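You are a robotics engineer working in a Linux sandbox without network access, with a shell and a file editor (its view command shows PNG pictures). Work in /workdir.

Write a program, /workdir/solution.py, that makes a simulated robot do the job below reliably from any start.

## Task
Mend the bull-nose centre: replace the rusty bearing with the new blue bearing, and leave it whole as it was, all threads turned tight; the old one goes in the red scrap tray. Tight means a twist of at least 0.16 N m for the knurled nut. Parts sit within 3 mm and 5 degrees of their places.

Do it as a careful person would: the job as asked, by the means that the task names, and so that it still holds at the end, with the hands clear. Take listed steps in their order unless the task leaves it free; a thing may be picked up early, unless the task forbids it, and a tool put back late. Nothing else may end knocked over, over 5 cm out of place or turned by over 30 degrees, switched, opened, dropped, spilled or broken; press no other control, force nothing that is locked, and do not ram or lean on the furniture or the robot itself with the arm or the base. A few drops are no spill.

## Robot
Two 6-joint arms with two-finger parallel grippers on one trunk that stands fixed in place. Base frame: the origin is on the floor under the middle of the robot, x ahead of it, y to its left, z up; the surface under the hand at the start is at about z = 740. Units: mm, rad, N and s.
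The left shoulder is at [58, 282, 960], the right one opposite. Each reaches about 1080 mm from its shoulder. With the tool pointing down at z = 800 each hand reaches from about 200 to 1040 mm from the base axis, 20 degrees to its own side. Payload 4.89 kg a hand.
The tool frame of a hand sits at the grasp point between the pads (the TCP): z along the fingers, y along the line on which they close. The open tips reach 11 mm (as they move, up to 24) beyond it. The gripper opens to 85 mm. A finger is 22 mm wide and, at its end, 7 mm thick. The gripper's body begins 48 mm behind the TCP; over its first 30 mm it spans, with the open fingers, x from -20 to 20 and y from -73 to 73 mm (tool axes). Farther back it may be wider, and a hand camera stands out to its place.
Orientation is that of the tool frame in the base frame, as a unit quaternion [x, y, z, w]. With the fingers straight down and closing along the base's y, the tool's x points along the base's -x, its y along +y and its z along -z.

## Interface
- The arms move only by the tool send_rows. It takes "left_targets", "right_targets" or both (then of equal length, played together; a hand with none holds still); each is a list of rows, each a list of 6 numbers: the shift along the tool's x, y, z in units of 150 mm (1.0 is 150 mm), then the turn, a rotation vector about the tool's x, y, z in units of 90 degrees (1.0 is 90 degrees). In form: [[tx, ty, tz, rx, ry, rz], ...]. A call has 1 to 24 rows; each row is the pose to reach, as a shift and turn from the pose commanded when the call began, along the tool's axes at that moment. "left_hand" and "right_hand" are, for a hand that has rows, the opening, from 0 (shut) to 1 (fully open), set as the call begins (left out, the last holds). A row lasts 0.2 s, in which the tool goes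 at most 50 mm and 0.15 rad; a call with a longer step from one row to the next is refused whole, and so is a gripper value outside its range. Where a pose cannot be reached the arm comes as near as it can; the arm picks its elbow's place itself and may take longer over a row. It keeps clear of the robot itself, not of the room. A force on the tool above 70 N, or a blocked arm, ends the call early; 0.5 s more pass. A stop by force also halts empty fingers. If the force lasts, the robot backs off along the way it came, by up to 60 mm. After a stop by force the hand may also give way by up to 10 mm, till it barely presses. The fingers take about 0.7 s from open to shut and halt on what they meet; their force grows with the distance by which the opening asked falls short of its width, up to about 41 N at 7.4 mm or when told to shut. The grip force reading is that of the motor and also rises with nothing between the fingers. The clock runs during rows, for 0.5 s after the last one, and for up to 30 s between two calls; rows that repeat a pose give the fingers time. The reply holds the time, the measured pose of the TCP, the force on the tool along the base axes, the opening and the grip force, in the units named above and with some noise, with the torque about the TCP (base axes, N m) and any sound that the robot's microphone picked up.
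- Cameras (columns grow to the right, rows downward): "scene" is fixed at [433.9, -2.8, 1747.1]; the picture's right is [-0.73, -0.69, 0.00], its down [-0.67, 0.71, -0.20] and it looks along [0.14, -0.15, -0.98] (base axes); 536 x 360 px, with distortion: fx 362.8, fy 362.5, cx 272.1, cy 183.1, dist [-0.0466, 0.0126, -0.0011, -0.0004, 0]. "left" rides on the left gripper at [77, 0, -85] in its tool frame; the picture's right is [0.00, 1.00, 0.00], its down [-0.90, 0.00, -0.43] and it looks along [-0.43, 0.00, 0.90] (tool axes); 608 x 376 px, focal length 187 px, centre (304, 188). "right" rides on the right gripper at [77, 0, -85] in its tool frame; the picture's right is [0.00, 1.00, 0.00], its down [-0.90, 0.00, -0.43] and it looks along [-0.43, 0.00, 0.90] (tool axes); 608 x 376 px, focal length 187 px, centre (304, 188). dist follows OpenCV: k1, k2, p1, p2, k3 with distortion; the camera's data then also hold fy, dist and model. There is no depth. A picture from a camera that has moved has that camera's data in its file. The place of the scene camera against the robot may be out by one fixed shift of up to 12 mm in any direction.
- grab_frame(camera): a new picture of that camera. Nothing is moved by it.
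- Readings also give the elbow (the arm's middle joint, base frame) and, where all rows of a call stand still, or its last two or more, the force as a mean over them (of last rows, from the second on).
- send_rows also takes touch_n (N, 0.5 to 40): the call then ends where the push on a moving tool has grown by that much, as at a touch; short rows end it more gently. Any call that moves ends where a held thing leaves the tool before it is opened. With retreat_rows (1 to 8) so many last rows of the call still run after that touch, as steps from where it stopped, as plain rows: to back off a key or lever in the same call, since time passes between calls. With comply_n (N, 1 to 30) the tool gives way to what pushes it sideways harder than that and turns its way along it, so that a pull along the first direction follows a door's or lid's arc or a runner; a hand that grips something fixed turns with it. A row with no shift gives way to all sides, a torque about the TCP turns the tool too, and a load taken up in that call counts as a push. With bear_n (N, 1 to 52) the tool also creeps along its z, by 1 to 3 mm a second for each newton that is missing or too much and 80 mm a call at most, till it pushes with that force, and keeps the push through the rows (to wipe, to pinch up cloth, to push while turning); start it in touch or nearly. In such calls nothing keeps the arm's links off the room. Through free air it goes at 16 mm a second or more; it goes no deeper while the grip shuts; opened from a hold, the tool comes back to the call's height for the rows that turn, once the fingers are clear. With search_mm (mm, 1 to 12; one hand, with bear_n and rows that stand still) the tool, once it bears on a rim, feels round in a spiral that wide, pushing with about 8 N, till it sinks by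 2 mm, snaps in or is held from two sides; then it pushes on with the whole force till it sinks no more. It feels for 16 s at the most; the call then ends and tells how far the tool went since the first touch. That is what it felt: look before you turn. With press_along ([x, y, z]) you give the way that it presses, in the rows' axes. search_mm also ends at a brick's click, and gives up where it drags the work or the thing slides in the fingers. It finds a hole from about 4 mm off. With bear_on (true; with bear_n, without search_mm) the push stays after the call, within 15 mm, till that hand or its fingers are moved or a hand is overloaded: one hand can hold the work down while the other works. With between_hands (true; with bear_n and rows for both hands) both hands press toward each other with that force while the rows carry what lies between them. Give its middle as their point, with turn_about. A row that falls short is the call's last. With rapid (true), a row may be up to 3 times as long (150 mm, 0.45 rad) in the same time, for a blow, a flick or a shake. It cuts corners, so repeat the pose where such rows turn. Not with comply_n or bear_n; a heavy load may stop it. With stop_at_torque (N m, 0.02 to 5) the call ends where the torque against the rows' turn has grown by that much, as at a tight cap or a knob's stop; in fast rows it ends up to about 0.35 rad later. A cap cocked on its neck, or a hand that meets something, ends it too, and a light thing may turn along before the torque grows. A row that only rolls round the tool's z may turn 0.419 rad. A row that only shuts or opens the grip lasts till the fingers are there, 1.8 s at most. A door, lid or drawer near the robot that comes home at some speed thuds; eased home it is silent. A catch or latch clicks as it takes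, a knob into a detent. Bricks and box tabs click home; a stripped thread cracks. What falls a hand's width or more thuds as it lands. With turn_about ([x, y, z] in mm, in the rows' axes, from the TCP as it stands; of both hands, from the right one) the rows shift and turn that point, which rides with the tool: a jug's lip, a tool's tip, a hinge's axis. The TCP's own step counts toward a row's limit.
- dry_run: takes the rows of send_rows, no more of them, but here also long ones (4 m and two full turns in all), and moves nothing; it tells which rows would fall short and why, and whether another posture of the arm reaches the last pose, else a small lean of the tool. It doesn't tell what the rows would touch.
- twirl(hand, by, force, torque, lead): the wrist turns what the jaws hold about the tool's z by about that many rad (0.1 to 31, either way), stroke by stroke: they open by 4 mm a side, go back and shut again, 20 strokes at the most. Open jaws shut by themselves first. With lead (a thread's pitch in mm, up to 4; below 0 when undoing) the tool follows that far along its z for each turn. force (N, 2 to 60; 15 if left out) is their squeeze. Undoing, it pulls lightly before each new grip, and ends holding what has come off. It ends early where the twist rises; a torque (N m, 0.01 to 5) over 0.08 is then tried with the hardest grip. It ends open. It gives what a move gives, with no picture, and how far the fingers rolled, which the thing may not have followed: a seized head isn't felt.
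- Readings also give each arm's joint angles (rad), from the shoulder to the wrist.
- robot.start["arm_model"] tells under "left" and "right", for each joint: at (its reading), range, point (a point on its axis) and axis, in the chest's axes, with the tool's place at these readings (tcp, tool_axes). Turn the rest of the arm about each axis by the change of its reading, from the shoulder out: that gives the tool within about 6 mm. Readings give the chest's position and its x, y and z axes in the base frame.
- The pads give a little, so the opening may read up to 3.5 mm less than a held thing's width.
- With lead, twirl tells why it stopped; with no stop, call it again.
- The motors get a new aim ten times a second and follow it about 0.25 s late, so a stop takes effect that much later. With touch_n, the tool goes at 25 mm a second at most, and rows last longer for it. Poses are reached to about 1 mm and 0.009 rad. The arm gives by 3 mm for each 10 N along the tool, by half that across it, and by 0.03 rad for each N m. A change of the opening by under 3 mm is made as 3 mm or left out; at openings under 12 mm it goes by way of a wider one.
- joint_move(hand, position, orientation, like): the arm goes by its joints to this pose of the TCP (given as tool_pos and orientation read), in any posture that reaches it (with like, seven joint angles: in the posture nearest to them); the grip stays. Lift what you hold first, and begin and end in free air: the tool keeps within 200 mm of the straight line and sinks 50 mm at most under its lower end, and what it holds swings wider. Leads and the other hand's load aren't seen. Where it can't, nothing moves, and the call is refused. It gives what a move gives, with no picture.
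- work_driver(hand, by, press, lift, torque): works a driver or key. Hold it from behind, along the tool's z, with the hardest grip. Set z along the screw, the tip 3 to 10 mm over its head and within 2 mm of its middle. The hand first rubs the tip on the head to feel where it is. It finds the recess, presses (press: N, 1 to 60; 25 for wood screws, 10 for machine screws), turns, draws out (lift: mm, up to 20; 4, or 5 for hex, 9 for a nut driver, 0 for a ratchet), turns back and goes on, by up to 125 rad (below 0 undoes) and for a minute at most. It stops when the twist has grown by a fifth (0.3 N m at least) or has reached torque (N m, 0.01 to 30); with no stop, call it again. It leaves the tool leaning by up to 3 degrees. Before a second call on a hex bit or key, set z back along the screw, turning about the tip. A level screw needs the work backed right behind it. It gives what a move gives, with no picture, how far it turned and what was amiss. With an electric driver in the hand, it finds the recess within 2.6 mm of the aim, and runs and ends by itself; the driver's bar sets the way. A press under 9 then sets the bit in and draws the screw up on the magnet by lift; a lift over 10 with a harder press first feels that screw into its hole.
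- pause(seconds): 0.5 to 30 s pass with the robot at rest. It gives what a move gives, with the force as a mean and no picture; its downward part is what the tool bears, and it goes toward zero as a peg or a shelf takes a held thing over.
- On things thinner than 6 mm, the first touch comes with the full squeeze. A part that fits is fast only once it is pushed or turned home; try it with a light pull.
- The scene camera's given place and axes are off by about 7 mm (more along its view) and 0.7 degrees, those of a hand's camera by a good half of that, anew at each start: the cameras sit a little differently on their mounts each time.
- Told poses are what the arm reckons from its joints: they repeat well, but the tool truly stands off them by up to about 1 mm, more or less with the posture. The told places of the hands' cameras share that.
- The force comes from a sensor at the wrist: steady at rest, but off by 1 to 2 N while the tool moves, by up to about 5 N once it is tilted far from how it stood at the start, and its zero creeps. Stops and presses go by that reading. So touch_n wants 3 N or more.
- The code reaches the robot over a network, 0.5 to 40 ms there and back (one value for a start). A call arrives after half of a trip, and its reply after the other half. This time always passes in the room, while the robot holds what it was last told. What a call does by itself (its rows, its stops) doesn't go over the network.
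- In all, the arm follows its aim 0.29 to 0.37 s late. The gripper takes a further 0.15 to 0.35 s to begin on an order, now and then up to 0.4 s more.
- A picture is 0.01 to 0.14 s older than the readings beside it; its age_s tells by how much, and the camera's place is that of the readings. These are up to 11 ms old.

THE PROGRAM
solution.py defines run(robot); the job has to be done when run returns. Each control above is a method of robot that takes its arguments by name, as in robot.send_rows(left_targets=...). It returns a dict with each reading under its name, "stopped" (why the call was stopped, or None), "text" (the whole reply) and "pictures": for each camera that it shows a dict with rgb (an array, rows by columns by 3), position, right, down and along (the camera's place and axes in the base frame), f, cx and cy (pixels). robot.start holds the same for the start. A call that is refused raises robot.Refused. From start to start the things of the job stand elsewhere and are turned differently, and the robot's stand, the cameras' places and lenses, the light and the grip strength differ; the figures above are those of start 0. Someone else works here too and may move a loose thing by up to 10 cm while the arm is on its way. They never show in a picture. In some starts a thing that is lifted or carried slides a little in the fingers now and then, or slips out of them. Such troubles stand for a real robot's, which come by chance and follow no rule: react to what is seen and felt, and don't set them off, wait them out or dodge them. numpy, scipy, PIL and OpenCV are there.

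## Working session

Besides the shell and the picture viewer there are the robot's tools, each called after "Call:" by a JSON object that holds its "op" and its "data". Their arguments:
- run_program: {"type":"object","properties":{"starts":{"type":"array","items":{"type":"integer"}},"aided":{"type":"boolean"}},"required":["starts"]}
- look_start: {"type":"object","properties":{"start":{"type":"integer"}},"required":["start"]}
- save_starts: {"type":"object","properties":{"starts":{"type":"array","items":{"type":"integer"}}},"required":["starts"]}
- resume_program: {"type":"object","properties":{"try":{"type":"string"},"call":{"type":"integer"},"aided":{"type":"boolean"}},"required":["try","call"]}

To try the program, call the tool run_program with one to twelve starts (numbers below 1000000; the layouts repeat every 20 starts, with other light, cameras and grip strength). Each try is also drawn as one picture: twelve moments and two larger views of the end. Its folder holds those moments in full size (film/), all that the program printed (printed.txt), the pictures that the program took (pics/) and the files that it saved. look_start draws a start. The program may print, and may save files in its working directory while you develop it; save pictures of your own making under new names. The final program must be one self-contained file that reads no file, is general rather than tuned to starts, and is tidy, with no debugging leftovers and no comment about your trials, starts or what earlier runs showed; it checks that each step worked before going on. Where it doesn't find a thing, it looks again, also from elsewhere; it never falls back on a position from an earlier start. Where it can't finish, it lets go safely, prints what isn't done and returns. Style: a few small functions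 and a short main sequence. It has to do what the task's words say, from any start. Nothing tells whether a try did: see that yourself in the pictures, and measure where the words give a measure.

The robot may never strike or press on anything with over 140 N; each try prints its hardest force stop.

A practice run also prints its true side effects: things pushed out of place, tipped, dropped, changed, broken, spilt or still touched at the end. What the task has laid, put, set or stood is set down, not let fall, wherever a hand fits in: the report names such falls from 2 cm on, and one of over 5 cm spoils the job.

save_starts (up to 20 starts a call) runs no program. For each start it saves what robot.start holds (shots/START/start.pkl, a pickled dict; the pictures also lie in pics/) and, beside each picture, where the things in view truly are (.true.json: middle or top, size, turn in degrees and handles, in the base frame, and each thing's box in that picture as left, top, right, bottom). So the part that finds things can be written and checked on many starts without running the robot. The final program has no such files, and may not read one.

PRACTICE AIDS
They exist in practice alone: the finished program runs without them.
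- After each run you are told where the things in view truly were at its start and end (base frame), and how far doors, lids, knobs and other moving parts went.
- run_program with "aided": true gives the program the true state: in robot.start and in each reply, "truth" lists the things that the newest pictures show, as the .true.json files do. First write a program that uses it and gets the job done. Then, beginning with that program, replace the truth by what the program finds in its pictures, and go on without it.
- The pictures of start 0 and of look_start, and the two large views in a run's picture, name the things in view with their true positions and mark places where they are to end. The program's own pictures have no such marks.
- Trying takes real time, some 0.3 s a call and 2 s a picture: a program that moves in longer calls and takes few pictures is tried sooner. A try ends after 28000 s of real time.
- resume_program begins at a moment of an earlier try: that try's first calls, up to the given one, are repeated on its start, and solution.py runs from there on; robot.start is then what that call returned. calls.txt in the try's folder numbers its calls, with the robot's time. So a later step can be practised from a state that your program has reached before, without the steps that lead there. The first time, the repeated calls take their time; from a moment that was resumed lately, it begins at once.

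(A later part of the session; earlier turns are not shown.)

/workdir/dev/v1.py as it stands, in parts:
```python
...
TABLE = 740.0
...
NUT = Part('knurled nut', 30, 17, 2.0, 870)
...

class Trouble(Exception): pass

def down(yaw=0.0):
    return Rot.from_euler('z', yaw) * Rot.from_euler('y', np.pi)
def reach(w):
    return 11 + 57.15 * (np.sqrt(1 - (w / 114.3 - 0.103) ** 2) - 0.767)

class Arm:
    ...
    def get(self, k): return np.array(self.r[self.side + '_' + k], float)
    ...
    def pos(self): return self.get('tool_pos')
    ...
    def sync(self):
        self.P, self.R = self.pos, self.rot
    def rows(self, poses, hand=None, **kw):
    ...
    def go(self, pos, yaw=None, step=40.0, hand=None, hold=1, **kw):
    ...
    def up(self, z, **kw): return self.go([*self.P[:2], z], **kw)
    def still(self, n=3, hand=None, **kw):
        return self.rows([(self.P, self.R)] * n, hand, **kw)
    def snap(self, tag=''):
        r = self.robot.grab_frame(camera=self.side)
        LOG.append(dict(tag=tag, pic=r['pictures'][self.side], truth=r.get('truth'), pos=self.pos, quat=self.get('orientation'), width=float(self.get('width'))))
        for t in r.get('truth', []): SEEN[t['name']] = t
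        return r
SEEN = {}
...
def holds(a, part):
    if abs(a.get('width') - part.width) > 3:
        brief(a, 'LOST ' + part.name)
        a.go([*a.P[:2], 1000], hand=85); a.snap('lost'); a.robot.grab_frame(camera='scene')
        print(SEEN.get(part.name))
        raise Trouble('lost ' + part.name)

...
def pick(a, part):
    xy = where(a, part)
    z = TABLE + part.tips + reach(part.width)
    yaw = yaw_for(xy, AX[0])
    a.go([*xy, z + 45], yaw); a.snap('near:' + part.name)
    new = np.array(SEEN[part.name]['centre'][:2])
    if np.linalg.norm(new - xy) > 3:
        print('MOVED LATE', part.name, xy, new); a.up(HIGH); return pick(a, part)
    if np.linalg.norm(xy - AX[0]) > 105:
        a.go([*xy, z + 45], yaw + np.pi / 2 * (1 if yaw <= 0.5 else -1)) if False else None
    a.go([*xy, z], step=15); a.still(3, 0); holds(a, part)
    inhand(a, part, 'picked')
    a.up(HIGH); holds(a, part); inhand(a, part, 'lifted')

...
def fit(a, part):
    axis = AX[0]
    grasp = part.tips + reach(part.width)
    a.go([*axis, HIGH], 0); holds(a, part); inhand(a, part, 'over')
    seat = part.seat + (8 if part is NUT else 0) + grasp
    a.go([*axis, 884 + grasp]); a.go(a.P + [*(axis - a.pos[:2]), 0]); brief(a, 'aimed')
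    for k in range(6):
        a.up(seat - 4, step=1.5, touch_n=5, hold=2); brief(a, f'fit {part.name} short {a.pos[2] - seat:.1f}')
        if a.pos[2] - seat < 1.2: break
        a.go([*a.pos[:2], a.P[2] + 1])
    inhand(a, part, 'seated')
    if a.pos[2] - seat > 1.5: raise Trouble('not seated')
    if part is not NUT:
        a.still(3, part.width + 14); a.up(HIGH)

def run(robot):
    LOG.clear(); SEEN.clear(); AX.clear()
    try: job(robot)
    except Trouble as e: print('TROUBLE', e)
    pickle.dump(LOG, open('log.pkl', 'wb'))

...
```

Call:
{"op": "run_program", "data": {"starts": [1,4], "aided": true}}

```text
start 1: the program ran to its end; ended at 525 s after 171 calls; force stops 0; side effects: none; picture: runs/014_start1/film.png
truly, at the start (base frame, mm): blue bearing middle [662.0, 19.0, 745.0], turned 162.0 degrees; centre cone middle [740.0, 50.0, 839.0], turned -90.0 degrees; brass clamp collar middle [740.0, 50.0, 862.0], turned -90.0 degrees; knurled nut middle [740.0, 50.0, 878.0], turned -90.0 degrees; centre scrap top [758.0, -95.0, 744.0], turned -5.0 degrees; red scrap tray middle [758.0, -95.0, 752.0], turned -5.0 degrees
truly, at the end (base frame, mm): blue bearing middle [740.0, 51.0, 849.0], turned -178.0 degrees; centre cone middle [740.0, 51.0, 839.0], turned -90.0 degrees; brass clamp collar middle [740.0, 50.0, 862.0], turned -90.0 degrees; knurled nut middle [740.0, 50.0, 879.0], turned 45.0 degrees; rusty bearing middle [758.0, -95.0, 749.0], turned -91.0 degrees; centre scrap top [758.0, -95.0, 744.0], turned -5.0 degrees; red scrap tray middle [758.0, -95.0, 752.0], turned -5.0 degrees; leaflet middle [992.0, 180.0, 873.0], turned -85.0 degrees
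r=[-1.4  0.   0. ] F=[-2.7 -1.8 -1.2] M=[-0.07  0.02  0.01] w=34.8 gf=43.2
[fit blue bearing short 0.1] t=321.4 pos=[739.3  50.4 868.4] err=[-0.1 -0.1  0. ] F=[-0.1  0.2 -0.3] M=[-0.02 -0.03  0.02] w=34.8 gf=42.9
   HELD seated blue bearing rel [-0.7 -0.5 18.4] tilt 0 at [740.0, 50.0, 850.0] w 34.8
   HELD picked centre cone rel [ 0.4 -0.2  3.7] tilt 0 at [610.0, -70.0, 760.0] w 58.0
   HELD lifted centre cone rel [0.3 0.4 3.7] tilt 0 at [609.0, -70.0, 915.0] w 58.0
   HELD over centre cone rel [ 0.5 -0.4  3.9] tilt 0 at [739.0, 49.0, 915.0] w 58.0
[aimed] t=336.1 pos=[740.   49.9 908.1] err=[-0.3 -1.  -0.3] F=[-0.7  0.6 -4.3] M=[-0.07 -0.1   0.01] w=58.0 gf=42.7
[fit centre cone short -0.6] t=348.2 pos=[740.3  50.7 843.8] err=[-0.  -0.2  0. ] F=[ 0.6  0.7 -2.6] M=[-0.11  0.07  0.02] w=58.0 gf=43.4
   HELD seated centre cone rel [0.3 0.3 4.8] tilt 0 at [740.0, 51.0, 839.0] w 58.0
   HELD picked brass clamp collar rel [ 0.  -0.2 20.5] tilt 0 at [570.0, 50.0, 747.0] w 34.1
   HELD lifted brass clamp collar rel [-0.1 -0.3 20.3] tilt 0 at [570.0, 49.0, 899.0] w 34.1
   HELD over brass clamp collar rel [-0.6  0.2 20.4] tilt 0 at [740.0, 50.0, 899.0] w 34.1
[aimed] t=362.9 pos=[740.4  50.1 911.8] err=[ 0.4 -0.5 -0.4] F=[-0.2  0.2 -1.2] M=[-0.01 -0.04  0.01] w=34.1 gf=42.6
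[fit brass clamp collar short -0.9] t=368.2 pos=[739.6  50.1 882.3] err=[-0.4 -0.5  0. ] F=[-0.3  0.1 -0.3] M=[ 0.   -0.09  0.03] w=34.1 gf=43.1
   HELD seated brass clamp collar rel [-0.4 -0.2 20.3] tilt 0 at [740.0, 50.0, 862.0] w 34.1
   HELD picked knurled nut rel [ 0.5 -0.2 16.7] tilt 0 at [630.0, 130.0, 749.0] w 29.6
   HELD lifted knurled nut rel [ 0.5  0.5 16.7] tilt 0 at [629.0, 130.0, 903.0] w 29.6
   HELD over knurled nut rel [ 0.4 -0.  17.2] tilt 0 at [740.0, 50.0, 902.0] w 29.6
[aimed] t=382.6 pos=[740.2  50.  909.3] err=[ 0.  -0.8 -0.3] F=[-0.8  0.1 -1. ] M=[-0.01 -0.11  0.  ] w=29.6 gf=42.7
[fit knurled nut short -0.2] t=384.3 pos=[740.6  50.2 903.4] err=[ 0.4 -0.6  0. ] F=[-0.1  0.7  0.4] M=[-0.09 -0.05  0.01] w=29.6 gf=43.3
   HELD seated knurled nut rel [ 0.7 -0.3 17.4] tilt 0 at [740.0, 50.0, 886.0] w 29.6
[twirl] t=451.3 pos=[739.7  50.5 900.7] err=[0. 0. 0.] F=[-0.6  0.5 -0.3] M=[-0.07 -0.09  0.  ] w=44.7 gf=0.1
     ['fingers rolled: 17.977', 'strokes: 7']
[twirl] t=522.4 pos=[740.2  50.7 897.9] err=[0. 0. 0.] F=[-0.2  0.9 -0.2] M=[-0.11 -0.03  0.  ] w=45.2 gf=0.1
     ['fingers rolled: 14.312', 'strokes: 7', 'stopped: the twist at the wrist rose to the torque asked for']

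start 4: the program ran to its end; ended at 411 s after 145 calls; force stops 0; side effects: centre bearing is still touched; picture: runs/014_start4/film.png
truly, at the start (base frame, mm): blue bearing middle [664.0, -35.0, 745.0], turned -100.0 degrees; centre cone middle [840.0, 50.0, 839.0], turned -90.0 degrees; brass clamp collar middle [840.0, 50.0, 862.0], turned -90.0 degrees; knurled nut middle [840.0, 50.0, 878.0], turned -90.0 degrees; centre scrap top [899.0, -159.0, 744.0], turned -100.0 degrees
truly, at the end (base frame, mm): thrust bearing middle [840.0, 50.0, 824.0], turned -90.0 degrees; blue bearing middle [840.0, 50.0, 850.0], turned -100.0 degrees; centre cone middle [800.0, 180.0, 759.0], turned -90.0 degrees; brass clamp collar middle [761.0, -60.0, 747.0], turned -90.0 degrees; knurled nut middle [710.0, 90.0, 748.0], turned -126.0 degrees; rusty bearing middle [899.0, -159.0, 749.0], turned -96.0 degrees; centre scrap top [899.0, -159.0, 744.0], turned -100.0 degrees; red scrap tray middle [899.0, -159.0, 752.0], turned -100.0 degrees; leaflet middle [1104.0, 87.0, 873.0], turned -95.0 degrees
 -0.3  5.9] tilt 0 at [840.0, 50.0, 839.0] w 58.0
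   HELD lifted centre cone rel [ 0.2 -0.1  5.7] tilt 0 at [840.0, 50.0, 914.0] w 58.0
   HELD carried centre cone rel [ 0.1 -0.5  5.5] tilt 0 at [799.0, 180.0, 914.0] w 58.0
   HELD lowered centre cone rel [-0.6  0.   5.4] tilt 0 at [800.0, 180.0, 773.0] w 58.0
   set down centre cone 0.5
   now [800.0, 180.0, 759.0] 0
   HELD gripped rusty bearing rel [-0.2 -0.4 18.9] tilt 0 at [840.0, 50.0, 850.0] w 34.8
   HELD lifted rusty bearing rel [ 0.  -0.1 19.3] tilt 0 at [840.0, 50.0, 901.0] w 34.8
   HELD carried rusty bearing rel [-0.3  0.2 19.2] tilt 0 at [620.0, 50.0, 901.0] w 34.8
   HELD lowered rusty bearing rel [-0.9  0.6 19.3] tilt 0 at [620.0, 50.0, 759.0] w 34.8
   set down rusty bearing 0.8
   now [620.0, 49.0, 745.0] 0
   HELD picked rusty bearing rel [-0.3 -0.3 19.5] tilt 0 at [620.0, 49.0, 745.0] w 34.8
   HELD lifted rusty bearing rel [-0.9 -0.4 18.5] tilt 0 at [620.0, 49.0, 902.0] w 34.8
   HELD carried rusty bearing rel [-0.1  0.4 19. ] tilt 0 at [898.0, -159.0, 901.0] w 34.8
   HELD lowered rusty bearing rel [-0.8 -0.3 18.4] tilt 0 at [899.0, -159.0, 763.0] w 34.8
   set down rusty bearing 0.6
   now [899.0, -159.0, 749.0] 0
   HELD picked blue bearing rel [ 0.1 -0.5 19.9] tilt 0 at [664.0, -37.0, 746.0] w 34.5
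   HELD lifted blue bearing rel [-0.2  0.3 20.9] tilt 0 at [664.0, -36.0, 901.0] w 34.5
   HELD over blue bearing rel [ 0.3 -0.2 20.1] tilt 0 at [839.0, 49.0, 901.0] w 34.5
[aimed] t=389.8 pos=[839.9  50.  909.8] err=[-0.5 -1.   1.5] F=[-0.7  0.1 -0.1] M=[-0.01 -0.07  0.01] w=34.5 gf=33.4
[fit blue bearing short 1.7] t=397.6 pos=[840.4  49.8 870. ] err=[-0.  -1.2  0. ] F=[-0.6  0.   0.6] M=[ 0.03 -0.08  0.  ] w=34.5 gf=34.0
[fit blue bearing short 1.7] t=400.1 pos=[840.4  49.6 870. ] err=[ 0.  -0.2  0. ] F=[-0.6  1.4  0.7] M=[ 0.02 -0.04  0.  ] w=34.5 gf=33.8
[fit blue bearing short 1.7] t=402.6 pos=[840.4  49.6 870. ] err=[0. 0. 0.] F=[-0.9  3.3  1. ] M=[ 0.03 -0.07  0.  ] w=34.5 gf=33.4
[fit blue bearing short 1.7] t=405.0 pos=[840.3  49.6 870. ] err=[-0.1  0.   0. ] F=[-0.7  3.1  1.2] M=[ 0.06 -0.06  0.  ] w=34.5 gf=33.2
[fit blue bearing short 1.7] t=407.5 pos=[840.3  49.6 870. ] err=[0. 0. 0.] F=[-0.9  3.4  1.3] M=[ 0.04 -0.09  0.01] w=34.5 gf=33.9
[fit blue bearing short 1.7] t=410.0 pos=[840.3  49.6 870. ] err=[0. 0. 0.] F=[-0.6  3.4  1.5] M=[ 0.05 -0.06  0.  ] w=34.5 gf=34.2
   HELD seated blue bearing rel [ 0.3  0.4 20. ] tilt 0 at [840.0, 50.0, 850.0] w 34.5
TROUBLE not seated
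```

```bash
cd /workdir; python3 - <<'E'
s=open('dev/v1.py').read()
s=s.replace("class Trouble(Exception): pass","""class Trouble(Exception): pass
say = print
def print(*a):
    with open('dbg.txt', 'a') as f: say(*a, file=f)""")
s=s.replace("    a.go([*xy, z], step=15); a.still(3, 0); holds(a, part)\n","    a.go([*xy, z], step=15); a.still(3, 0); holds(a, part); a.grasp = a.pos[2] - TABLE\n")
s=s.replace("    grasp = part.tips + reach(part.width)\n","    grasp = a.grasp\n")
s=s.replace("if a.pos[2] - seat < 1.2: break","if a.pos[2] - seat < 1.5: break")
s=s.replace("except Trouble as e: print('TROUBLE', e)","except Trouble as e: print('TROUBLE', e); say('TROUBLE', e)")
open('dev/v1.py','w').write(s)
E
cp dev/v1.py solution.py
```

```text
(no output)
```

Call:
{"op": "run_program", "data": {"starts": [2,3,5,6,7,8,9,10], "aided": true}}

```text
start 2: the program ran to its end; ended at 393 s after 141 calls; force stops 0; side effects: centre cone is still touched; picture: runs/015_start2/film.png
truly, at the start (base frame, mm): blue bearing middle [604.0, 171.0, 745.0], turned -31.0 degrees; centre cone middle [640.0, 50.0, 839.0], turned -90.0 degrees; brass clamp collar middle [640.0, 50.0, 862.0], turned -90.0 degrees; knurled nut middle [640.0, 50.0, 878.0], turned -90.0 degrees; centre scrap top [661.0, -175.0, 744.0], turned -66.0 degrees; red scrap tray middle [661.0, -175.0, 752.0], turned -66.0 degrees
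truly, at the end (base frame, mm): blue bearing middle [640.0, 50.0, 849.0], turned -31.0 degrees; centre cone middle [640.0, 50.0, 840.0], turned -92.0 degrees; brass clamp collar middle [521.0, 120.0, 747.0], turned -90.0 degrees; knurled nut middle [511.0, 10.0, 748.0], turned -124.0 degrees; rusty bearing middle [662.0, -176.0, 749.0], turned -81.0 degrees; centre scrap top [661.0, -175.0, 744.0], turned -66.0 degrees; red scrap tray middle [661.0, -175.0, 752.0], turned -66.0 degrees; leaflet middle [953.0, -53.0, 873.0], turned -90.0 degrees
TROUBLE not seated

start 3: the program ran to its end; ended at 521 s after 169 calls; force stops 0; side effects: none; picture: runs/015_start3/film.png
truly, at the start (base frame, mm): blue bearing middle [609.0, -71.0, 745.0], turned 6.0 degrees; centre cone middle [690.0, 0.0, 839.0], turned -90.0 degrees; brass clamp collar middle [690.0, 0.0, 862.0], turned -90.0 degrees; knurled nut middle [690.0, 0.0, 878.0], turned -90.0 degrees; centre scrap top [561.0, -267.0, 744.0], turned -126.0 degrees
truly, at the end (base frame, mm): blue bearing middle [690.0, 0.0, 849.0], turned 6.0 degrees; centre cone middle [690.0, 0.0, 839.0], turned -90.0 degrees; brass clamp collar middle [690.0, 0.0, 862.0], turned -90.0 degrees; knurled nut middle [690.0, 0.0, 878.0], turned 44.0 degrees; rusty bearing middle [561.0, -268.0, 749.0], turned -90.0 degrees; centre scrap top [561.0, -267.0, 744.0], turned -126.0 degrees; leaflet middle [957.0, -6.0, 873.0], turned -80.0 degrees; red scrap tray middle [561.0, -267.0, 752.0], turned -126.0 degrees

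start 5: the program ran to its end; ended at 534 s after 170 calls; force stops 0; side effects: none; picture: runs/015_start5/film.png
truly, at the start (base frame, mm): blue bearing middle [640.0, 28.0, 745.0], turned 7.0 degrees; centre cone middle [740.0, 0.0, 839.0], turned -90.0 degrees; brass clamp collar middle [740.0, 0.0, 862.0], turned -90.0 degrees; knurled nut middle [740.0, 0.0, 878.0], turned -90.0 degrees; centre scrap top [594.0, -216.0, 744.0], turned 9.0 degrees
truly, at the end (base frame, mm): blue bearing middle [740.0, 1.0, 849.0], turned 8.0 degrees; centre cone middle [740.0, 1.0, 839.0], turned -90.0 degrees; brass clamp collar middle [740.0, 1.0, 862.0], turned -90.0 degrees; knurled nut middle [740.0, 0.0, 879.0], turned -122.0 degrees; rusty bearing middle [595.0, -215.0, 749.0], turned -91.0 degrees; centre scrap top [594.0, -216.0, 744.0], turned 9.0 degrees; red scrap tray middle [594.0, -216.0, 752.0], turned 9.0 degrees; leaflet middle [1032.0, -138.0, 873.0], turned -99.0 degrees

start 6: the program ran to its end; ended at 526 s after 173 calls; force stops 0; side effects: none; picture: runs/015_start6/film.png
truly, at the start (base frame, mm): blue bearing middle [828.0, 51.0, 745.0], turned -160.0 degrees; centre cone middle [740.0, 50.0, 839.0], turned -90.0 degrees; brass clamp collar middle [740.0, 50.0, 862.0], turned -90.0 degrees; knurled nut middle [740.0, 50.0, 878.0], turned -90.0 degrees; centre scrap top [508.0, -86.0, 744.0], turned 64.0 degrees; red scrap tray middle [508.0, -86.0, 752.0], turned 64.0 degrees
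truly, at the end (base frame, mm): blue bearing middle [740.0, 50.0, 849.0], turned -120.0 degrees; centre cone middle [740.0, 50.0, 839.0], turned -90.0 degrees; brass clamp collar middle [740.0, 50.0, 862.0], turned -90.0 degrees; knurled nut middle [740.0, 50.0, 878.0], turned -134.0 degrees; rusty bearing middle [508.0, -87.0, 749.0], turned -90.0 degrees; centre scrap top [508.0, -86.0, 744.0], turned 64.0 degrees; leaflet middle [989.0, -16.0, 873.0], turned -93.0 degrees; red scrap tray middle [508.0, -86.0, 752.0], turned 64.0 degrees

start 7: the program ran to its end; ended at 553 s after 172 calls; force stops 0; side effects: none; picture: runs/015_start7/film.png
truly, at the start (base frame, mm): blue bearing middle [710.0, -75.0, 745.0], turned -72.0 degrees; centre cone middle [690.0, 50.0, 839.0], turned -90.0 degrees; brass clamp collar middle [690.0, 50.0, 862.0], turned -90.0 degrees; knurled nut middle [690.0, 50.0, 878.0], turned -90.0 degrees; centre scrap top [608.0, -192.0, 744.0], turned -90.0 degrees; leaflet middle [943.0, 138.0, 873.0], turned -107.0 degrees; red scrap tray middle [608.0, -192.0, 752.0], turned -90.0 degrees
truly, at the end (base frame, mm): blue bearing middle [690.0, 50.0, 849.0], turned -74.0 degrees; centre cone middle [690.0, 50.0, 839.0], turned -90.0 degrees; brass clamp collar middle [690.0, 50.0, 862.0], turned -90.0 degrees; knurled nut middle [690.0, 50.0, 879.0], turned -152.0 degrees; rusty bearing middle [609.0, -193.0, 749.0], turned -90.0 degrees; centre scrap top [608.0, -192.0, 744.0], turned -90.0 degrees; leaflet middle [943.0, 138.0, 873.0], turned -107.0 degrees; red scrap tray middle [608.0, -192.0, 752.0], turned -90.0 degrees

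start 8: the program ran to its end; ended at 509 s after 170 calls; force stops 0; side effects: none; picture: runs/015_start8/film.png
truly, at the start (base frame, mm): blue bearing middle [538.0, 72.0, 745.0], turned -81.0 degrees; centre cone middle [640.0, 50.0, 839.0], turned -90.0 degrees; brass clamp collar middle [640.0, 50.0, 862.0], turned -90.0 degrees; knurled nut middle [640.0, 50.0, 878.0], turned -90.0 degrees; centre scrap top [660.0, -144.0, 744.0], turned -96.0 degrees; red scrap tray middle [660.0, -144.0, 752.0], turned -96.0 degrees; leaflet middle [882.0, 156.0, 873.0], turned -77.0 degrees
truly, at the end (base frame, mm): blue bearing middle [640.0, 50.0, 849.0], turned -81.0 degrees; centre cone middle [640.0, 50.0, 839.0], turned -90.0 degrees; brass clamp collar middle [640.0, 50.0, 862.0], turned -90.0 degrees; knurled nut middle [640.0, 50.0, 878.0], turned -135.0 degrees; rusty bearing middle [660.0, -144.0, 749.0], turned -90.0 degrees; centre scrap top [660.0, -144.0, 744.0], turned -96.0 degrees; red scrap tray middle [660.0, -144.0, 752.0], turned -96.0 degrees; leaflet middle [882.0, 156.0, 873.0], turned -77.0 degrees

start 9: the program ran to its end; ended at 335 s after 33 calls; force stops 0; side effects: none; picture: runs/015_start9/film.png
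truly, at the start (base frame, mm): blue bearing middle [695.0, -80.0, 745.0], turned -141.0 degrees; centre cone middle [690.0, 50.0, 839.0], turned -90.0 degrees; brass clamp collar middle [690.0, 50.0, 862.0], turned -90.0 degrees; knurled nut middle [690.0, 50.0, 878.0], turned -90.0 degrees; centre scrap top [653.0, -185.0, 744.0], turned 179.0 degrees; red scrap tray middle [653.0, -185.0, 752.0], turned 179.0 degrees
truly, at the end (base frame, mm): blue bearing middle [695.0, -80.0, 745.0], turned -141.0 degrees; centre cone middle [690.0, 50.0, 839.0], turned -90.0 degrees; brass clamp collar middle [690.0, 50.0, 862.0], turned -90.0 degrees; knurled nut middle [690.0, 50.0, 886.0], turned -107.0 degrees; centre scrap top [653.0, -185.0, 744.0], turned 179.0 degrees; leaflet middle [939.0, -6.0, 873.0], turned -107.0 degrees; red scrap tray middle [653.0, -185.0, 752.0], turned 179.0 degrees
TROUBLE lost knurled nut

start 10: the program ran to its end; ended at 313 s after 33 calls; force stops 0; side effects: none; picture: runs/015_start10/film.png
truly, at the start (base frame, mm): blue bearing middle [860.0, 36.0, 745.0], turned -100.0 degrees; centre cone middle [740.0, 0.0, 839.0], turned -90.0 degrees; brass clamp collar middle [740.0, 0.0, 862.0], turned -90.0 degrees; knurled nut middle [740.0, 0.0, 878.0], turned -90.0 degrees; centre scrap top [673.0, -161.0, 744.0], turned -124.0 degrees; red scrap tray middle [673.0, -161.0, 752.0], turned -124.0 degrees
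truly, at the end (base frame, mm): blue bearing middle [860.0, 36.0, 745.0], turned -100.0 degrees; centre cone middle [740.0, 0.0, 839.0], turned -90.0 degrees; brass clamp collar middle [740.0, 0.0, 862.0], turned -90.0 degrees; knurled nut middle [740.0, 0.0, 886.0], turned 12.0 degrees; centre scrap top [673.0, -161.0, 744.0], turned -124.0 degrees; red scrap tray middle [673.0, -161.0, 752.0], turned -124.0 degrees; leaflet middle [1051.0, 75.0, 873.0], turned -92.0 degrees
TROUBLE lost knurled nut
```

```bash
cd /workdir; cat > dev/slips.py <<'E'
import sys,glob,re,numpy as np
for f in sorted(glob.glob(f'runs/{sys.argv[1]}*/dbg.txt')):
    print('==',f); ref=None
    for l in open(f):
        m=re.match(r'\s+HELD (\w+) (.*) rel \[(.*?)\] tilt (\d+)',l)
        if m:
            v=np.array(m[3].split(),float); t=int(m[4])
            if m[1] in ('picked','gripped','off'): ref=v
            elif np.abs(v-ref).max()>1.5 or t>1: print('   ',m[1],m[2],'ref',ref,'now',v,'tilt',t); ref=v
        elif any(k in l for k in ('MOVED','LOST','TROUBLE','NOTE','not seen')) or ("['" in l and 'fingers rolled' not in l) or l.startswith('{'): print('  ',l.rstrip()[:230])
E
python3 dev/slips.py 015
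```

```text
== runs/015_start10/dbg.txt
   [LOST knurled nut] t=311.6 pos=[ 7.410e+02 -1.000e-01  9.086e+02] err=[0. 0. 0.] F=[0.1 0.5 0.6] M=[-0.05  0.02  0.02] w=45.3 gf=0.1
   {'name': 'knurled nut', 'centre': [740.0, 0.0, 886.0], 'size': [30.0, 30.0, 17.0], 'yaw': 12.0, 'tilt': 0, 'foot_top_z': [878.0, 895.0]}
   TROUBLE lost knurled nut
== runs/015_start2/dbg.txt
    lifted centre cone ref [ 0.6 -0.2  4. ] now [ 0.   0.2 10.4] tilt 0
   TROUBLE not seated
== runs/015_start3/dbg.txt
== runs/015_start5/dbg.txt
    carried knurled nut ref [-0.8 -0.9 17.1] now [ 0.8  1.3 17.2] tilt 1
== runs/015_start6/dbg.txt
== runs/015_start7/dbg.txt
    carried knurled nut ref [ 0.2  0.8 19.2] now [ 0.1 -0.9 19.4] tilt 0
== runs/015_start8/dbg.txt
== runs/015_start9/dbg.txt
   [LOST knurled nut] t=333.3 pos=[690.1  50.2 906.8] err=[0. 0. 0.] F=[ 0.3 -0.3  0.2] M=[0.02 0.09 0.02] w=44.5 gf=0.0
   {'name': 'knurled nut', 'centre': [690.0, 50.0, 886.0], 'size': [30.0, 30.0, 17.0], 'yaw': -107.0, 'tilt': 0, 'foot_top_z': [878.0, 895.0]}
   TROUBLE lost knurled nut
```

```bash
cd /workdir; for s in 9 10 3 5 6 7 8; do echo == $s; grep -A1 -E '^\[twirl|^axis' runs/015_start$s/dbg.txt | grep -v '^--' | grep -v HELD | sed 's/err=\[[^]]*\]//; s/M=\[[^]]*\]//' | paste -s | sed 's/\[twirl\]/\n/g' | tr -s ' \t' ' ' | cut -c1-200; done; grep -h 'fit ' runs/015*/dbg.txt | sed 's/M=.*//' | cut -c1-130
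```

```text
== 9
axis [689.8 50.6] [690. 50.] 
 t=106.9 pos=[689.9 50.4 899.2] F=[ 1.1 0.1 -0.1] w=44.9 gf=0.0 ['fingers rolled: -12.584', 'strokes: 6'] 
 t=176.3 pos=[689.9 50.5 902.2] F=[ 1. -0.1 -0.5] w=44.9 gf=0.0 ['fingers rolled: -12.566', 'strokes: 5'] 
 t=254.5 pos=[690.2 50. 904.9] F=[ 1.1 -0.2 0.5] w=44.9 gf=0.1 ['fingers rolled: -10.734', 'strokes: 6'] 
 t=333.3 pos=[690.1 50.2 906.8] F=[ 0.3 -0.3 0.2] w=44.5 gf=0.0 ['fingers rolled: -9.809', 'strokes: 8']
== 10
axis [740.2 -0. ] [740. 0.] 
 t=102.1 pos=[ 7.400e+02 -3.000e-01 8.992e+02] F=[-0.2 0.3 -0.1] w=44.7 gf=0.1 ['fingers rolled: -12.409', 'strokes: 6'] 
 t=167.5 pos=[740.4 -0. 902.8] F=[-0.1 0.3 0. ] w=44.7 gf=0.0 ['fingers rolled: -12.566', 'strokes: 5'] 
 t=243.4 pos=[7.408e+02 2.000e-01 9.059e+02] F=[-0.1 0.1 0.2] w=44.7 gf=0.1 ['fingers rolled: -10.769', 'strokes: 6'] 
 t=311.6 pos=[ 7.410e+02 -1.000e-01 9.086e+02] F=[0.1 0.5 0.6] w=45.3 gf=0.1 ['fingers rolled: -11.362', 'strokes: 7']
== 3
axis [6.9e+02 2.0e-01] [690. 0.] 
 t=100.4 pos=[6.899e+02 3.000e-01 8.991e+02] F=[0.6 0. 0.2] w=44.8 gf=0.0 ['fingers rolled: -12.409', 'strokes: 6'] 
 t=164.5 pos=[6.901e+02 4.000e-01 9.016e+02] F=[ 0.8 -0.2 -0.3] w=44.8 gf=0.0 ['fingers rolled: -12.566', 'strokes: 5'] 
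 t=227.1 pos=[6.902e+02 5.000e-01 9.087e+02] F=[ 0.1 -0.2 -1.2] w=29.7 gf=42.4 ['fingers rolled: -12.566', 'strokes: 5', 'stopped: it has come off its thread and is still held'] 
 t=446.4 pos=[6.900e+02 6.000e-01 9.002e+02] F=[0.4 0. 0.3] w=44.8 gf=0.1 ['fingers rolled: 17.977', 'strokes: 7'] 
 t=518.6 pos=[6.900e+02 5.000e-01 8.983e+02] F=[0.3 0.1 0.3] w=45.1 gf=0.1 ['fingers rolled: 14.347', 'strokes: 7', 'stopped: the twist at the wrist rose to the torque asked for']
== 5
axis [ 7.406e+02 -6.000e-01] [740. 0.] 
 t=106.1 pos=[740.4 -1.1 899.1] F=[ 0.5 -0.3 0.4] w=44.9 gf=0.1 ['fingers rolled: -12.409', 'strokes: 6'] 
 t=174.7 pos=[740.3 -1. 901.6] F=[-0.3 -0.2 -0.3] w=44.9 gf=0.1 ['fingers rolled: -12.566', 'strokes: 5'] 
 t=225.8 pos=[ 7.407e+02 -9.000e-01 9.091e+02] F=[ 0.1 0. -0.7] w=29.6 gf=37.0 ['fingers rolled: -9.425', 'strokes: 4', 'stopped: it has come off its thread and is still held'] 
 t=457.3 pos=[740. -1.2 898.7] F=[-0.5 -0.7 0. ] w=44.1 gf=0.1 ['fingers rolled: 17.977', 'strokes: 7'] 
 t=532.1 pos=[ 7.403e+02 -7.000e-01 8.949e+02] F=[-0.1 0.1 -0.4] w=44.1 gf=0.0 ['fingers rolled: 14.329', 'strokes: 7', 'stopped: the twist at the wrist rose to the torque asked for']
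== 6
axis [740.3 49.9] [740. 50.] 
 t=102.8 pos=[740.4 49.8 899.7] F=[0.1 0.3 0.2] w=44.8 gf=0.1 ['fingers rolled: -12.584', 'strokes: 6'] 
 t=170.7 pos=[739.8 49.8 902.6] F=[0.5 0.1 0.1] w=44.8 gf=0.0 ['fingers rolled: -12.566', 'strokes: 5'] 
 t=219.7 pos=[740.6 49.9 910.3] F=[ 0.5 -0.6 -1.1] w=29.5 gf=36.3 ['fingers rolled: -9.425', 'strokes: 4', 'stopped: it has come off its thread and is still held'] 
 t=450.9 pos=[740. 50. 900.4] F=[-0.6 0.5 0.6] w=44.8 gf=0.0 ['fingers rolled: 17.977', 'strokes: 7'] 
 t=523.8 pos=[740.1 50.3 896.2] F=[0.4 0.4 0.4] w=45.2 gf=0.0 ['fingers rolled: 14.312', 'strokes: 7', 'stopped: the twist at the wrist rose to the torque asked for']
== 7
axis [689.7 50.6] [690. 50.] 
 t=101.1 pos=[690. 50.7 899. ] F=[-0.2 -0.4 -0.3] w=45.1 gf=0.1 ['fingers rolled: -12.584', 'strokes: 6'] 
 t=166.4 pos=[689.6 50.8 901.9] F=[-0.2 0.1 -0.4] w=44.0 gf=0.1 ['fingers rolled: -12.566', 'strokes: 5'] 
 t=233.0 pos=[689.8 51. 905.2] F=[-0.5 0.2 -0.1] w=44.0 gf=0.1 ['fingers rolled: -12.566', 'strokes: 5'] 
 t=251.7 pos=[689.8 50.9 910.2] F=[-0.5 -0.2 -1. ] w=28.9 gf=44.6 ['fingers rolled: -3.142', 'strokes: 2', 'stopped: it has come off its thread and is still held'] 
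 t=477.5 pos=[689.4 50.5 900.5] F=[-0.3 -0.1 -0.6] w=44.0 gf=0.0 ['fingers rolled: 17.802', 'strokes: 7'] 
 t=550.5 pos=[689.7 50.8 897.7] F=[-0.1 0.1 0.3] w=44.0 gf=0.1 ['fingers rolled: 14.312', 'strokes: 7', 'stopped: the twist at the wrist rose to the torque asked for']
== 8
axis [640. 50.1] [640. 50.] 
 t=101.4 pos=[639.8 49.9 898.9] F=[0.2 0.3 0.6] w=44.8 gf=0.0 ['fingers rolled: -12.584', 'strokes: 6'] 
 t=167.7 pos=[640. 50.4 901.9] F=[-0.3 0.6 0.6] w=44.8 gf=0.0 ['fingers rolled: -12.566', 'strokes: 5'] 
 t=216.2 pos=[640.7 50.3 908.8] F=[-0.1 0.2 -0.2] w=29.6 gf=39.0 ['fingers rolled: -9.425', 'strokes: 4', 'stopped: it has come off its thread and is still held'] 
 t=435.6 pos=[639.7 49.8 901. ] F=[-1. 0.7 1.3] w=44.8 gf=0.0 ['fingers rolled: 17.802', 'strokes: 7'] 
 t=507.2 pos=[640. 50. 897.8] F=[-0.3 0.1 0.2] w=45.2 gf=0.0 ['fingers rolled: 14.329', 'strokes: 7', 'stopped: the twist at the wrist rose to the torque asked for']
[fit blue bearing short -0.1] t=354.7 pos=[640.1  50.2 867.2] err=[ 0.2 -0.2  0. ] F=[ 0.1 -0.3  0.5] 
[fit centre cone short 5.3] t=380.6 pos=[640.3  50.1 849.3] err=[ 0.7 -0.4  0. ] F=[ 0.  -0.5 -2.3] 
[fit centre cone short 5.2] t=383.0 pos=[640.4  50.2 849.2] err=[0.1 0.1 0. ] F=[ 0.3  0.  -2.2] 
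[fit centre cone short 5.3] t=385.4 pos=[640.5  50.2 849.3] err=[0.1 0.  0. ] F=[ 0.2 -0.1 -2.9] 
[fit centre cone short 5.4] t=387.8 pos=[640.5  50.4 849.4] err=[0.  0.2 0. ] F=[-0.2  0.  -2.5] 
[fit centre cone short 5.3] t=390.1 pos=[640.5  50.4 849.3] err=[0. 0. 0.] F=[ 0.1  0.1 -2.7] 
[fit centre cone short 5.3] t=392.4 pos=[640.6  50.4 849.3] err=[0.1 0.  0. ] F=[ 0.   0.2 -2.7] 
[fit blue bearing short 0.0] t=317.4 pos=[6.905e+02 2.000e-01 8.690e+02] err=[0.2 0.  0. ] F=[ 0.5 -0.4  1.2] 
[fit centre cone short 0.1] t=344.0 pos=[6.907e+02 1.000e-01 8.441e+02] err=[ 0.7 -0.   0. ] F=[ 0.4 -0.1 -1.6] 
[fit brass clamp collar short 0.0] t=363.5 pos=[6.908e+02 3.000e-01 8.830e+02] err=[1.1 0.4 0. ] F=[ 0.9 -0.4  1.2] 
[fit knurled nut short 0.3] t=379.5 pos=[6.907e+02 2.000e-01 9.036e+02] err=[1.9 0.4 0. ] F=[0.4 0.2 0.5] 
[fit blue bearing short 20.0] t=316.6 pos=[740.2  -1.3 889.4] err=[-1.1 -1.1  0. ] F=[-1.2  0.5 -0.9] 
[fit blue bearing short -0.1] t=321.9 pos=[739.9  -1.4 869.3] err=[-0.3 -0.1  0. ] F=[-0.4  0.9  1.1] 
[fit centre cone short 0.0] t=349.5 pos=[ 7.41e+02 -5.00e-01  8.43e+02] err=[ 0.1 -0.2  0. ] F=[-0.4 -0.7 -0.9] 
[fit brass clamp collar short 0.0] t=370.0 pos=[ 7.410e+02 -6.000e-01  8.828e+02] err=[-0.3 -0.8  0. ] F=[-0.3 -0.8  0.9] 
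[fit knurled nut short -0.2] t=387.4 pos=[ 7.402e+02 -9.000e-01  9.034e+02] err=[-0.6 -1.   0. ] F=[-0.8 -0.1  1.6] 
[fit blue bearing short 0.2] t=313.4 pos=[740.6  50.1 868.8] err=[0.  0.2 0. ] F=[-0.1  0.2  1. ] 
[fit centre cone short 32.8] t=334.4 pos=[740.4  50.3 877.3] err=[-0.4  0.5  0. ] F=[-0.3 -0.1 -2.4] 
[fit centre cone short 32.1] t=336.9 pos=[739.9  50.2 876.6] err=[-0.5 -0.1  0. ] F=[ 0.   0.1 -4.6] 
[fit centre cone short 0.0] t=344.7 pos=[739.8  50.4 844.5] err=[-0.1  0.2  0. ] F=[-0.4 -0.2 -1.2] 
[fit brass clamp collar short -0.3] t=364.8 pos=[740.4  50.  882.7] err=[-0.7  0.2  0. ] F=[0.3 0.1 1. ] 
[fit knurled nut short 0.2] t=381.4 pos=[740.1  50.  903.5] err=[-1.   0.3  0. ] F=[-0.3 -0.3  0.1] 
[fit blue bearing short -0.2] t=344.8 pos=[689.6  50.4 867.8] err=[-0.6 -0.1  0. ] F=[-0.5 -0.3  0.8] 
[fit centre cone short 24.9] t=367.2 pos=[689.  51. 869.] err=[-1.5  0.2  0. ] F=[-0.9 -0.4 -4.2] 
[fit centre cone short 0.1] t=372.9 pos=[688.3  50.6 844.2] err=[-0.7 -0.4  0. ] F=[ 0.   0.  -2.4] 
[fit brass clamp collar short -0.3] t=393.0 pos=[689.6  50.8 883.2] err=[-0.3  0.5  0. ] F=[ 0.  -0.4  0.4] 
[fit knurled nut short 0.0] t=409.8 pos=[689.6  50.7 903.6] err=[-0.5  0.5  0. ] F=[-0.6  0.   0.4] 
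[fit blue bearing short -0.2] t=306.9 pos=[640.   50.  868.5] err=[-0.2 -0.3  0. ] F=[-0.2  0.6  2.4] 
[fit centre cone short 0.2] t=334.0 pos=[640.1  50.  844.3] err=[-0.1 -0.5  0. ] F=[ 0.   0.6 -1. ] 
[fit brass clamp collar short -0.3] t=353.2 pos=[639.2  50.  882.9] err=[-0.6  0.3  0. ] F=[-1.   1.1  1.4] 
[fit knurled nut short 0.1] t=369.3 pos=[639.8  50.  903.8] err=[-0.1  0.   0. ] F=[-0.3  0.7  1.3] 
```

```bash
cd /workdir; grep twirl runs/015_start9/calls.txt; sed '/^def run(robot)/,$d' dev/v1.py > solution.py; cat >> solution.py <<'E'
def run(robot):
    a = Arm(robot, 'right')
    a.r = robot.pause(seconds=0.5); a.sync()
    def nut(tag):
        a.snap(); t = SEEN[NUT.name]
        say(f"{tag:8s} yaw={a.yaw:.2f} pos={a.pos} dz={a.pos[2]-a.P[2]:.1f} F={a.get('contact_force')} Mz={a.get('moment')[2]} w={a.get('width')} nut={t['centre']} {t['yaw']} {t['tilt']} {a.r['stopped'] and a.r['stopped'][:90]}")
    nut('start')
    X, Y = 689.9, 50.5
    a.go([X, Y, 902], -2.2); a.still(3, 0); nut('grip')
    for k in range(2):
        for j in range(7):
            a.go(a.P + [0, 0, 0.75 * 1.5 / 6.283], a.yaw + 0.75, hold=2); nut('turn')
        z = a.P[2]
        a.go(a.P + [0, 0, 4], step=1, touch_n=4, hold=2); nut('pull')
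        if not a.r['stopped']: break
        a.up(z); a.still(2, 44); a.go(a.P, -2.2); a.still(3, 0); nut('grip')
E
```

```text
27 106.9 s twirl
28 176.3 s twirl
29 254.5 s twirl
30 333.3 s twirl
```

Call:
{"op": "resume_program", "data": {"try": "runs/015_start9", "call": 28, "aided": true}}

```text
start 9: the program ran to its end; ended at 240 s after 44 calls; force stops 0; side effects: centre nut is still touched; picture: runs/016_start9/film.png
truly, at the start (base frame, mm): blue bearing middle [695.0, -80.0, 745.0], turned -141.0 degrees; centre cone middle [690.0, 50.0, 839.0], turned -90.0 degrees; brass clamp collar middle [690.0, 50.0, 862.0], turned -90.0 degrees; knurled nut middle [690.0, 50.0, 878.0], turned -90.0 degrees; centre scrap top [653.0, -185.0, 744.0], turned 179.0 degrees; red scrap tray middle [653.0, -185.0, 752.0], turned 179.0 degrees
truly, at the end (base frame, mm): blue bearing middle [695.0, -80.0, 745.0], turned -141.0 degrees; centre cone middle [690.0, 50.0, 839.0], turned -90.0 degrees; brass clamp collar middle [690.0, 50.0, 862.0], turned -90.0 degrees; knurled nut middle [690.0, 50.0, 891.0], turned 152.0 degrees; centre scrap top [653.0, -185.0, 744.0], turned 179.0 degrees; leaflet middle [939.0, -6.0, 873.0], turned -107.0 degrees; red scrap tray middle [653.0, -185.0, 752.0], turned 179.0 degrees
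start    yaw=3.14 pos=[690.   50.5 902.4] dz=0.0 F=[ 1.2  0.2 -0.4] Mz=0.0 w=44.9 nut=[690.0, 50.0, 885.0] -90.0 0 None
grip     yaw=-2.20 pos=[690.   50.7 902.1] dz=0.1 F=[ 1.6 -0.6 -0.2] Mz=-0.02 w=29.6 nut=[690.0, 50.0, 884.0] -90.0 0 None
turn     yaw=-1.45 pos=[689.9  50.7 902.3] dz=0.1 F=[ 1.2 -0.6 -0.4] Mz=-0.02 w=29.6 nut=[690.0, 50.0, 885.0] -47.0 0 None
turn     yaw=-0.70 pos=[689.8  50.7 902.5] dz=0.1 F=[ 1.2 -0.7 -0.9] Mz=-0.02 w=29.6 nut=[690.0, 50.0, 885.0] -4.0 0 None
turn     yaw=0.05 pos=[689.7  50.6 902.7] dz=0.2 F=[ 1.  -0.1 -0.2] Mz=-0.02 w=29.6 nut=[690.0, 50.0, 885.0] 39.0 0 None
turn     yaw=0.80 pos=[689.7  50.5 902.8] dz=0.1 F=[ 0.6  0.1 -0.4] Mz=-0.03 w=29.6 nut=[690.0, 50.0, 885.0] 82.0 0 None
turn     yaw=1.55 pos=[689.9  50.3 902.9] dz=0.0 F=[ 1.5 -0.8 -0.6] Mz=-0.01 w=29.6 nut=[690.0, 50.0, 885.0] 125.0 0 None
turn     yaw=2.30 pos=[690.   50.3 903.1] dz=0.0 F=[1.  0.3 0. ] Mz=-0.03 w=29.6 nut=[690.0, 50.0, 886.0] 168.0 0 None
turn     yaw=3.05 pos=[690.1  50.4 903.3] dz=0.0 F=[ 0.9 -0.1 -0.1] Mz=-0.02 w=29.6 nut=[690.0, 50.0, 886.0] -149.0 0 None
pull     yaw=3.05 pos=[690.1  50.4 903.3] dz=0.0 F=[ 0.7  0.2 -1.9] Mz=-0.02 w=29.6 nut=[690.0, 50.0, 886.0] -149.0 0 stopped in row 4 (right hand): the force on the tool changed by as much as was asked; the 
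grip     yaw=-2.20 pos=[689.9  50.3 903.2] dz=-0.1 F=[ 1.6 -0.9  0.4] Mz=0.02 w=29.2 nut=[690.0, 50.0, 886.0] -149.0 0 None
turn     yaw=-1.45 pos=[690.   50.3 903.4] dz=-0.0 F=[ 1.5  0.3 -0.1] Mz=-0.02 w=29.2 nut=[690.0, 50.0, 886.0] -106.0 0 None
turn     yaw=-0.70 pos=[689.7  50.4 903.6] dz=-0.0 F=[ 0.5  0.2 -0.3] Mz=-0.03 w=29.2 nut=[690.0, 50.0, 886.0] -63.0 0 None
turn     yaw=0.05 pos=[689.6  50.4 903.7] dz=-0.1 F=[ 0.8 -0.4  0.6] Mz=0.02 w=29.2 nut=[690.0, 50.0, 886.0] -20.0 0 None
turn     yaw=0.80 pos=[689.5  50.4 903.9] dz=-0.1 F=[1.4 0.3 0. ] Mz=0.0 w=29.2 nut=[690.0, 50.0, 886.0] 23.0 0 None
turn     yaw=1.55 pos=[689.5  50.4 903.7] dz=-0.4 F=[ 1.4 -0.1 -0.6] Mz=0.02 w=29.2 nut=[690.0, 50.0, 886.0] 66.0 0 None
turn     yaw=2.30 pos=[689.7  50.5 904. ] dz=-0.3 F=[ 1.  -0.4 -0.7] Mz=0.0 w=29.2 nut=[690.0, 50.0, 887.0] 109.0 0 None
turn     yaw=3.05 pos=[689.7  50.6 904.5] dz=-0.0 F=[ 1.4  0.3 -0.1] Mz=0.0 w=29.2 nut=[690.0, 50.0, 887.0] 152.0 0 None
pull     yaw=3.05 pos=[689.8  50.6 908.3] dz=-0.2 F=[ 0.7 -0.4 -1.1] Mz=-0.01 w=29.2 nut=[690.0, 50.0, 891.0] 152.0 0 None
```

```bash
cd /workdir; tail -n 8 runs/015_start8/calls.txt; sed '/^def run(robot)/,$d' dev/v1.py > solution.py; cat >> solution.py <<'E'
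def run(robot):
    a = Arm(robot, 'right')
    a.r = robot.pause(seconds=0.5); a.sync()
    def nut(tag):
        a.snap(); t = SEEN[NUT.name]
        say(f"{tag:6s} yaw={a.yaw:.3f} lag={(a.rot*a.R.inv()).as_rotvec()[2]:.3f} z={a.pos[2]} Fz={a.get('contact_force')[2]} Mz={a.get('moment')[2]} nut={t['centre'][2]} {t['yaw']} {a.r['stopped'] and a.r['stopped'][:120]}", [k for k in a.r if 'sound' in k or 'heard' in k])
    a.go([640, 50.1, 895.6], 0); a.still(3, 0); nut('grip')
    for j in range(6):
        a.go(a.P, a.yaw - 0.015, hold=2); nut('on')
    for j in range(7):
        a.go(a.P, a.yaw + 0.04, hold=2); nut('off')
    a.go(a.P, a.yaw + 0.5, hold=2); nut('off')
    for rate, lim in ((0.05, 0.1), (0.02, 0.2), (0.01, 0.25)):
        y = a.yaw
        a.rows([(a.P, down(y - rate * k)) for k in range(1, 25)], stop_at_torque=lim); nut('stop')
E
```

```text
163 369.3 s send_rows
164 369.3 s grab_frame
165 370.7 s send_rows
166 435.6 s twirl
167 507.2 s twirl
168 508.4 s send_rows
169 509.4 s send_rows
170 509.4 s grab_frame
```

Call:
{"op": "resume_program", "data": {"try": "runs/015_start8", "call": 167, "aided": true}}

```text
start 8: the program ran to its end; ended at 537 s after 38 calls; force stops 0; side effects: centre nut is still touched; picture: runs/017_start8/film.png
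truly, at the start (base frame, mm): blue bearing middle [538.0, 72.0, 745.0], turned -81.0 degrees; centre cone middle [640.0, 50.0, 839.0], turned -90.0 degrees; brass clamp collar middle [640.0, 50.0, 862.0], turned -90.0 degrees; knurled nut middle [640.0, 50.0, 878.0], turned -90.0 degrees; centre scrap top [660.0, -144.0, 744.0], turned -96.0 degrees; red scrap tray middle [660.0, -144.0, 752.0], turned -96.0 degrees; leaflet middle [882.0, 156.0, 873.0], turned -77.0 degrees
truly, at the end (base frame, mm): blue bearing middle [640.0, 50.0, 849.0], turned -81.0 degrees; centre cone middle [640.0, 50.0, 839.0], turned -90.0 degrees; brass clamp collar middle [640.0, 50.0, 862.0], turned -90.0 degrees; knurled nut middle [640.0, 50.0, 879.0], turned -124.0 degrees; rusty bearing middle [660.0, -144.0, 749.0], turned -90.0 degrees; centre scrap top [660.0, -144.0, 744.0], turned -96.0 degrees; red scrap tray middle [660.0, -144.0, 752.0], turned -96.0 degrees; leaflet middle [882.0, 156.0, 873.0], turned -77.0 degrees
grip   yaw=0.000 lag=0.000 z=896.0 Fz=1.3 Mz=0.0 nut=878.0 -135.0 None []
on     yaw=-0.015 lag=0.009 z=896.0 Fz=1.3 Mz=0.37 nut=878.0 -135.0 None []
on     yaw=-0.030 lag=0.010 z=896.0 Fz=0.6 Mz=0.47 nut=878.0 -135.0 None []
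on     yaw=-0.045 lag=0.015 z=896.0 Fz=1.1 Mz=0.51 nut=878.0 -135.0 None []
on     yaw=-0.060 lag=0.016 z=896.0 Fz=0.9 Mz=0.59 nut=878.0 -135.0 None []
on     yaw=-0.075 lag=0.013 z=896.0 Fz=0.9 Mz=0.55 nut=878.0 -135.0 None []
on     yaw=-0.090 lag=0.016 z=896.0 Fz=0.8 Mz=0.57 nut=878.0 -135.0 None []
off    yaw=-0.050 lag=-0.006 z=896.0 Fz=1.0 Mz=-0.03 nut=878.0 -135.0 None []
off    yaw=-0.010 lag=-0.012 z=896.0 Fz=0.6 Mz=-0.22 nut=878.0 -135.0 None []
off    yaw=0.030 lag=-0.012 z=896.0 Fz=0.7 Mz=-0.28 nut=879.0 -133.0 None []
off    yaw=0.070 lag=-0.014 z=896.0 Fz=0.9 Mz=-0.3 nut=879.0 -131.0 None []
off    yaw=0.110 lag=-0.012 z=896.0 Fz=1.4 Mz=-0.24 nut=879.0 -129.0 None []
off    yaw=0.150 lag=-0.014 z=896.0 Fz=0.7 Mz=-0.27 nut=879.0 -127.0 None []
off    yaw=0.190 lag=-0.016 z=896.0 Fz=0.7 Mz=-0.19 nut=879.0 -125.0 None []
off    yaw=0.690 lag=-0.007 z=896.1 Fz=0.7 Mz=0.0 nut=879.0 -96.0 None []
stop   yaw=0.368 lag=0.000 z=896.0 Fz=0.7 Mz=-0.12 nut=879.0 -114.0 stopped in row 7 (right hand): the torque grew by the amount asked; the commanded pose is now the measured one []
stop   yaw=0.235 lag=0.000 z=896.0 Fz=0.5 Mz=-0.18 nut=879.0 -121.0 stopped in row 9 (right hand): the torque grew by the amount asked; the commanded pose is now the measured one []
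stop   yaw=0.178 lag=0.000 z=896.0 Fz=0.3 Mz=-0.12 nut=879.0 -124.0 stopped in row 8 (right hand): the torque grew by the amount asked; the commanded pose is now the measured one []
```

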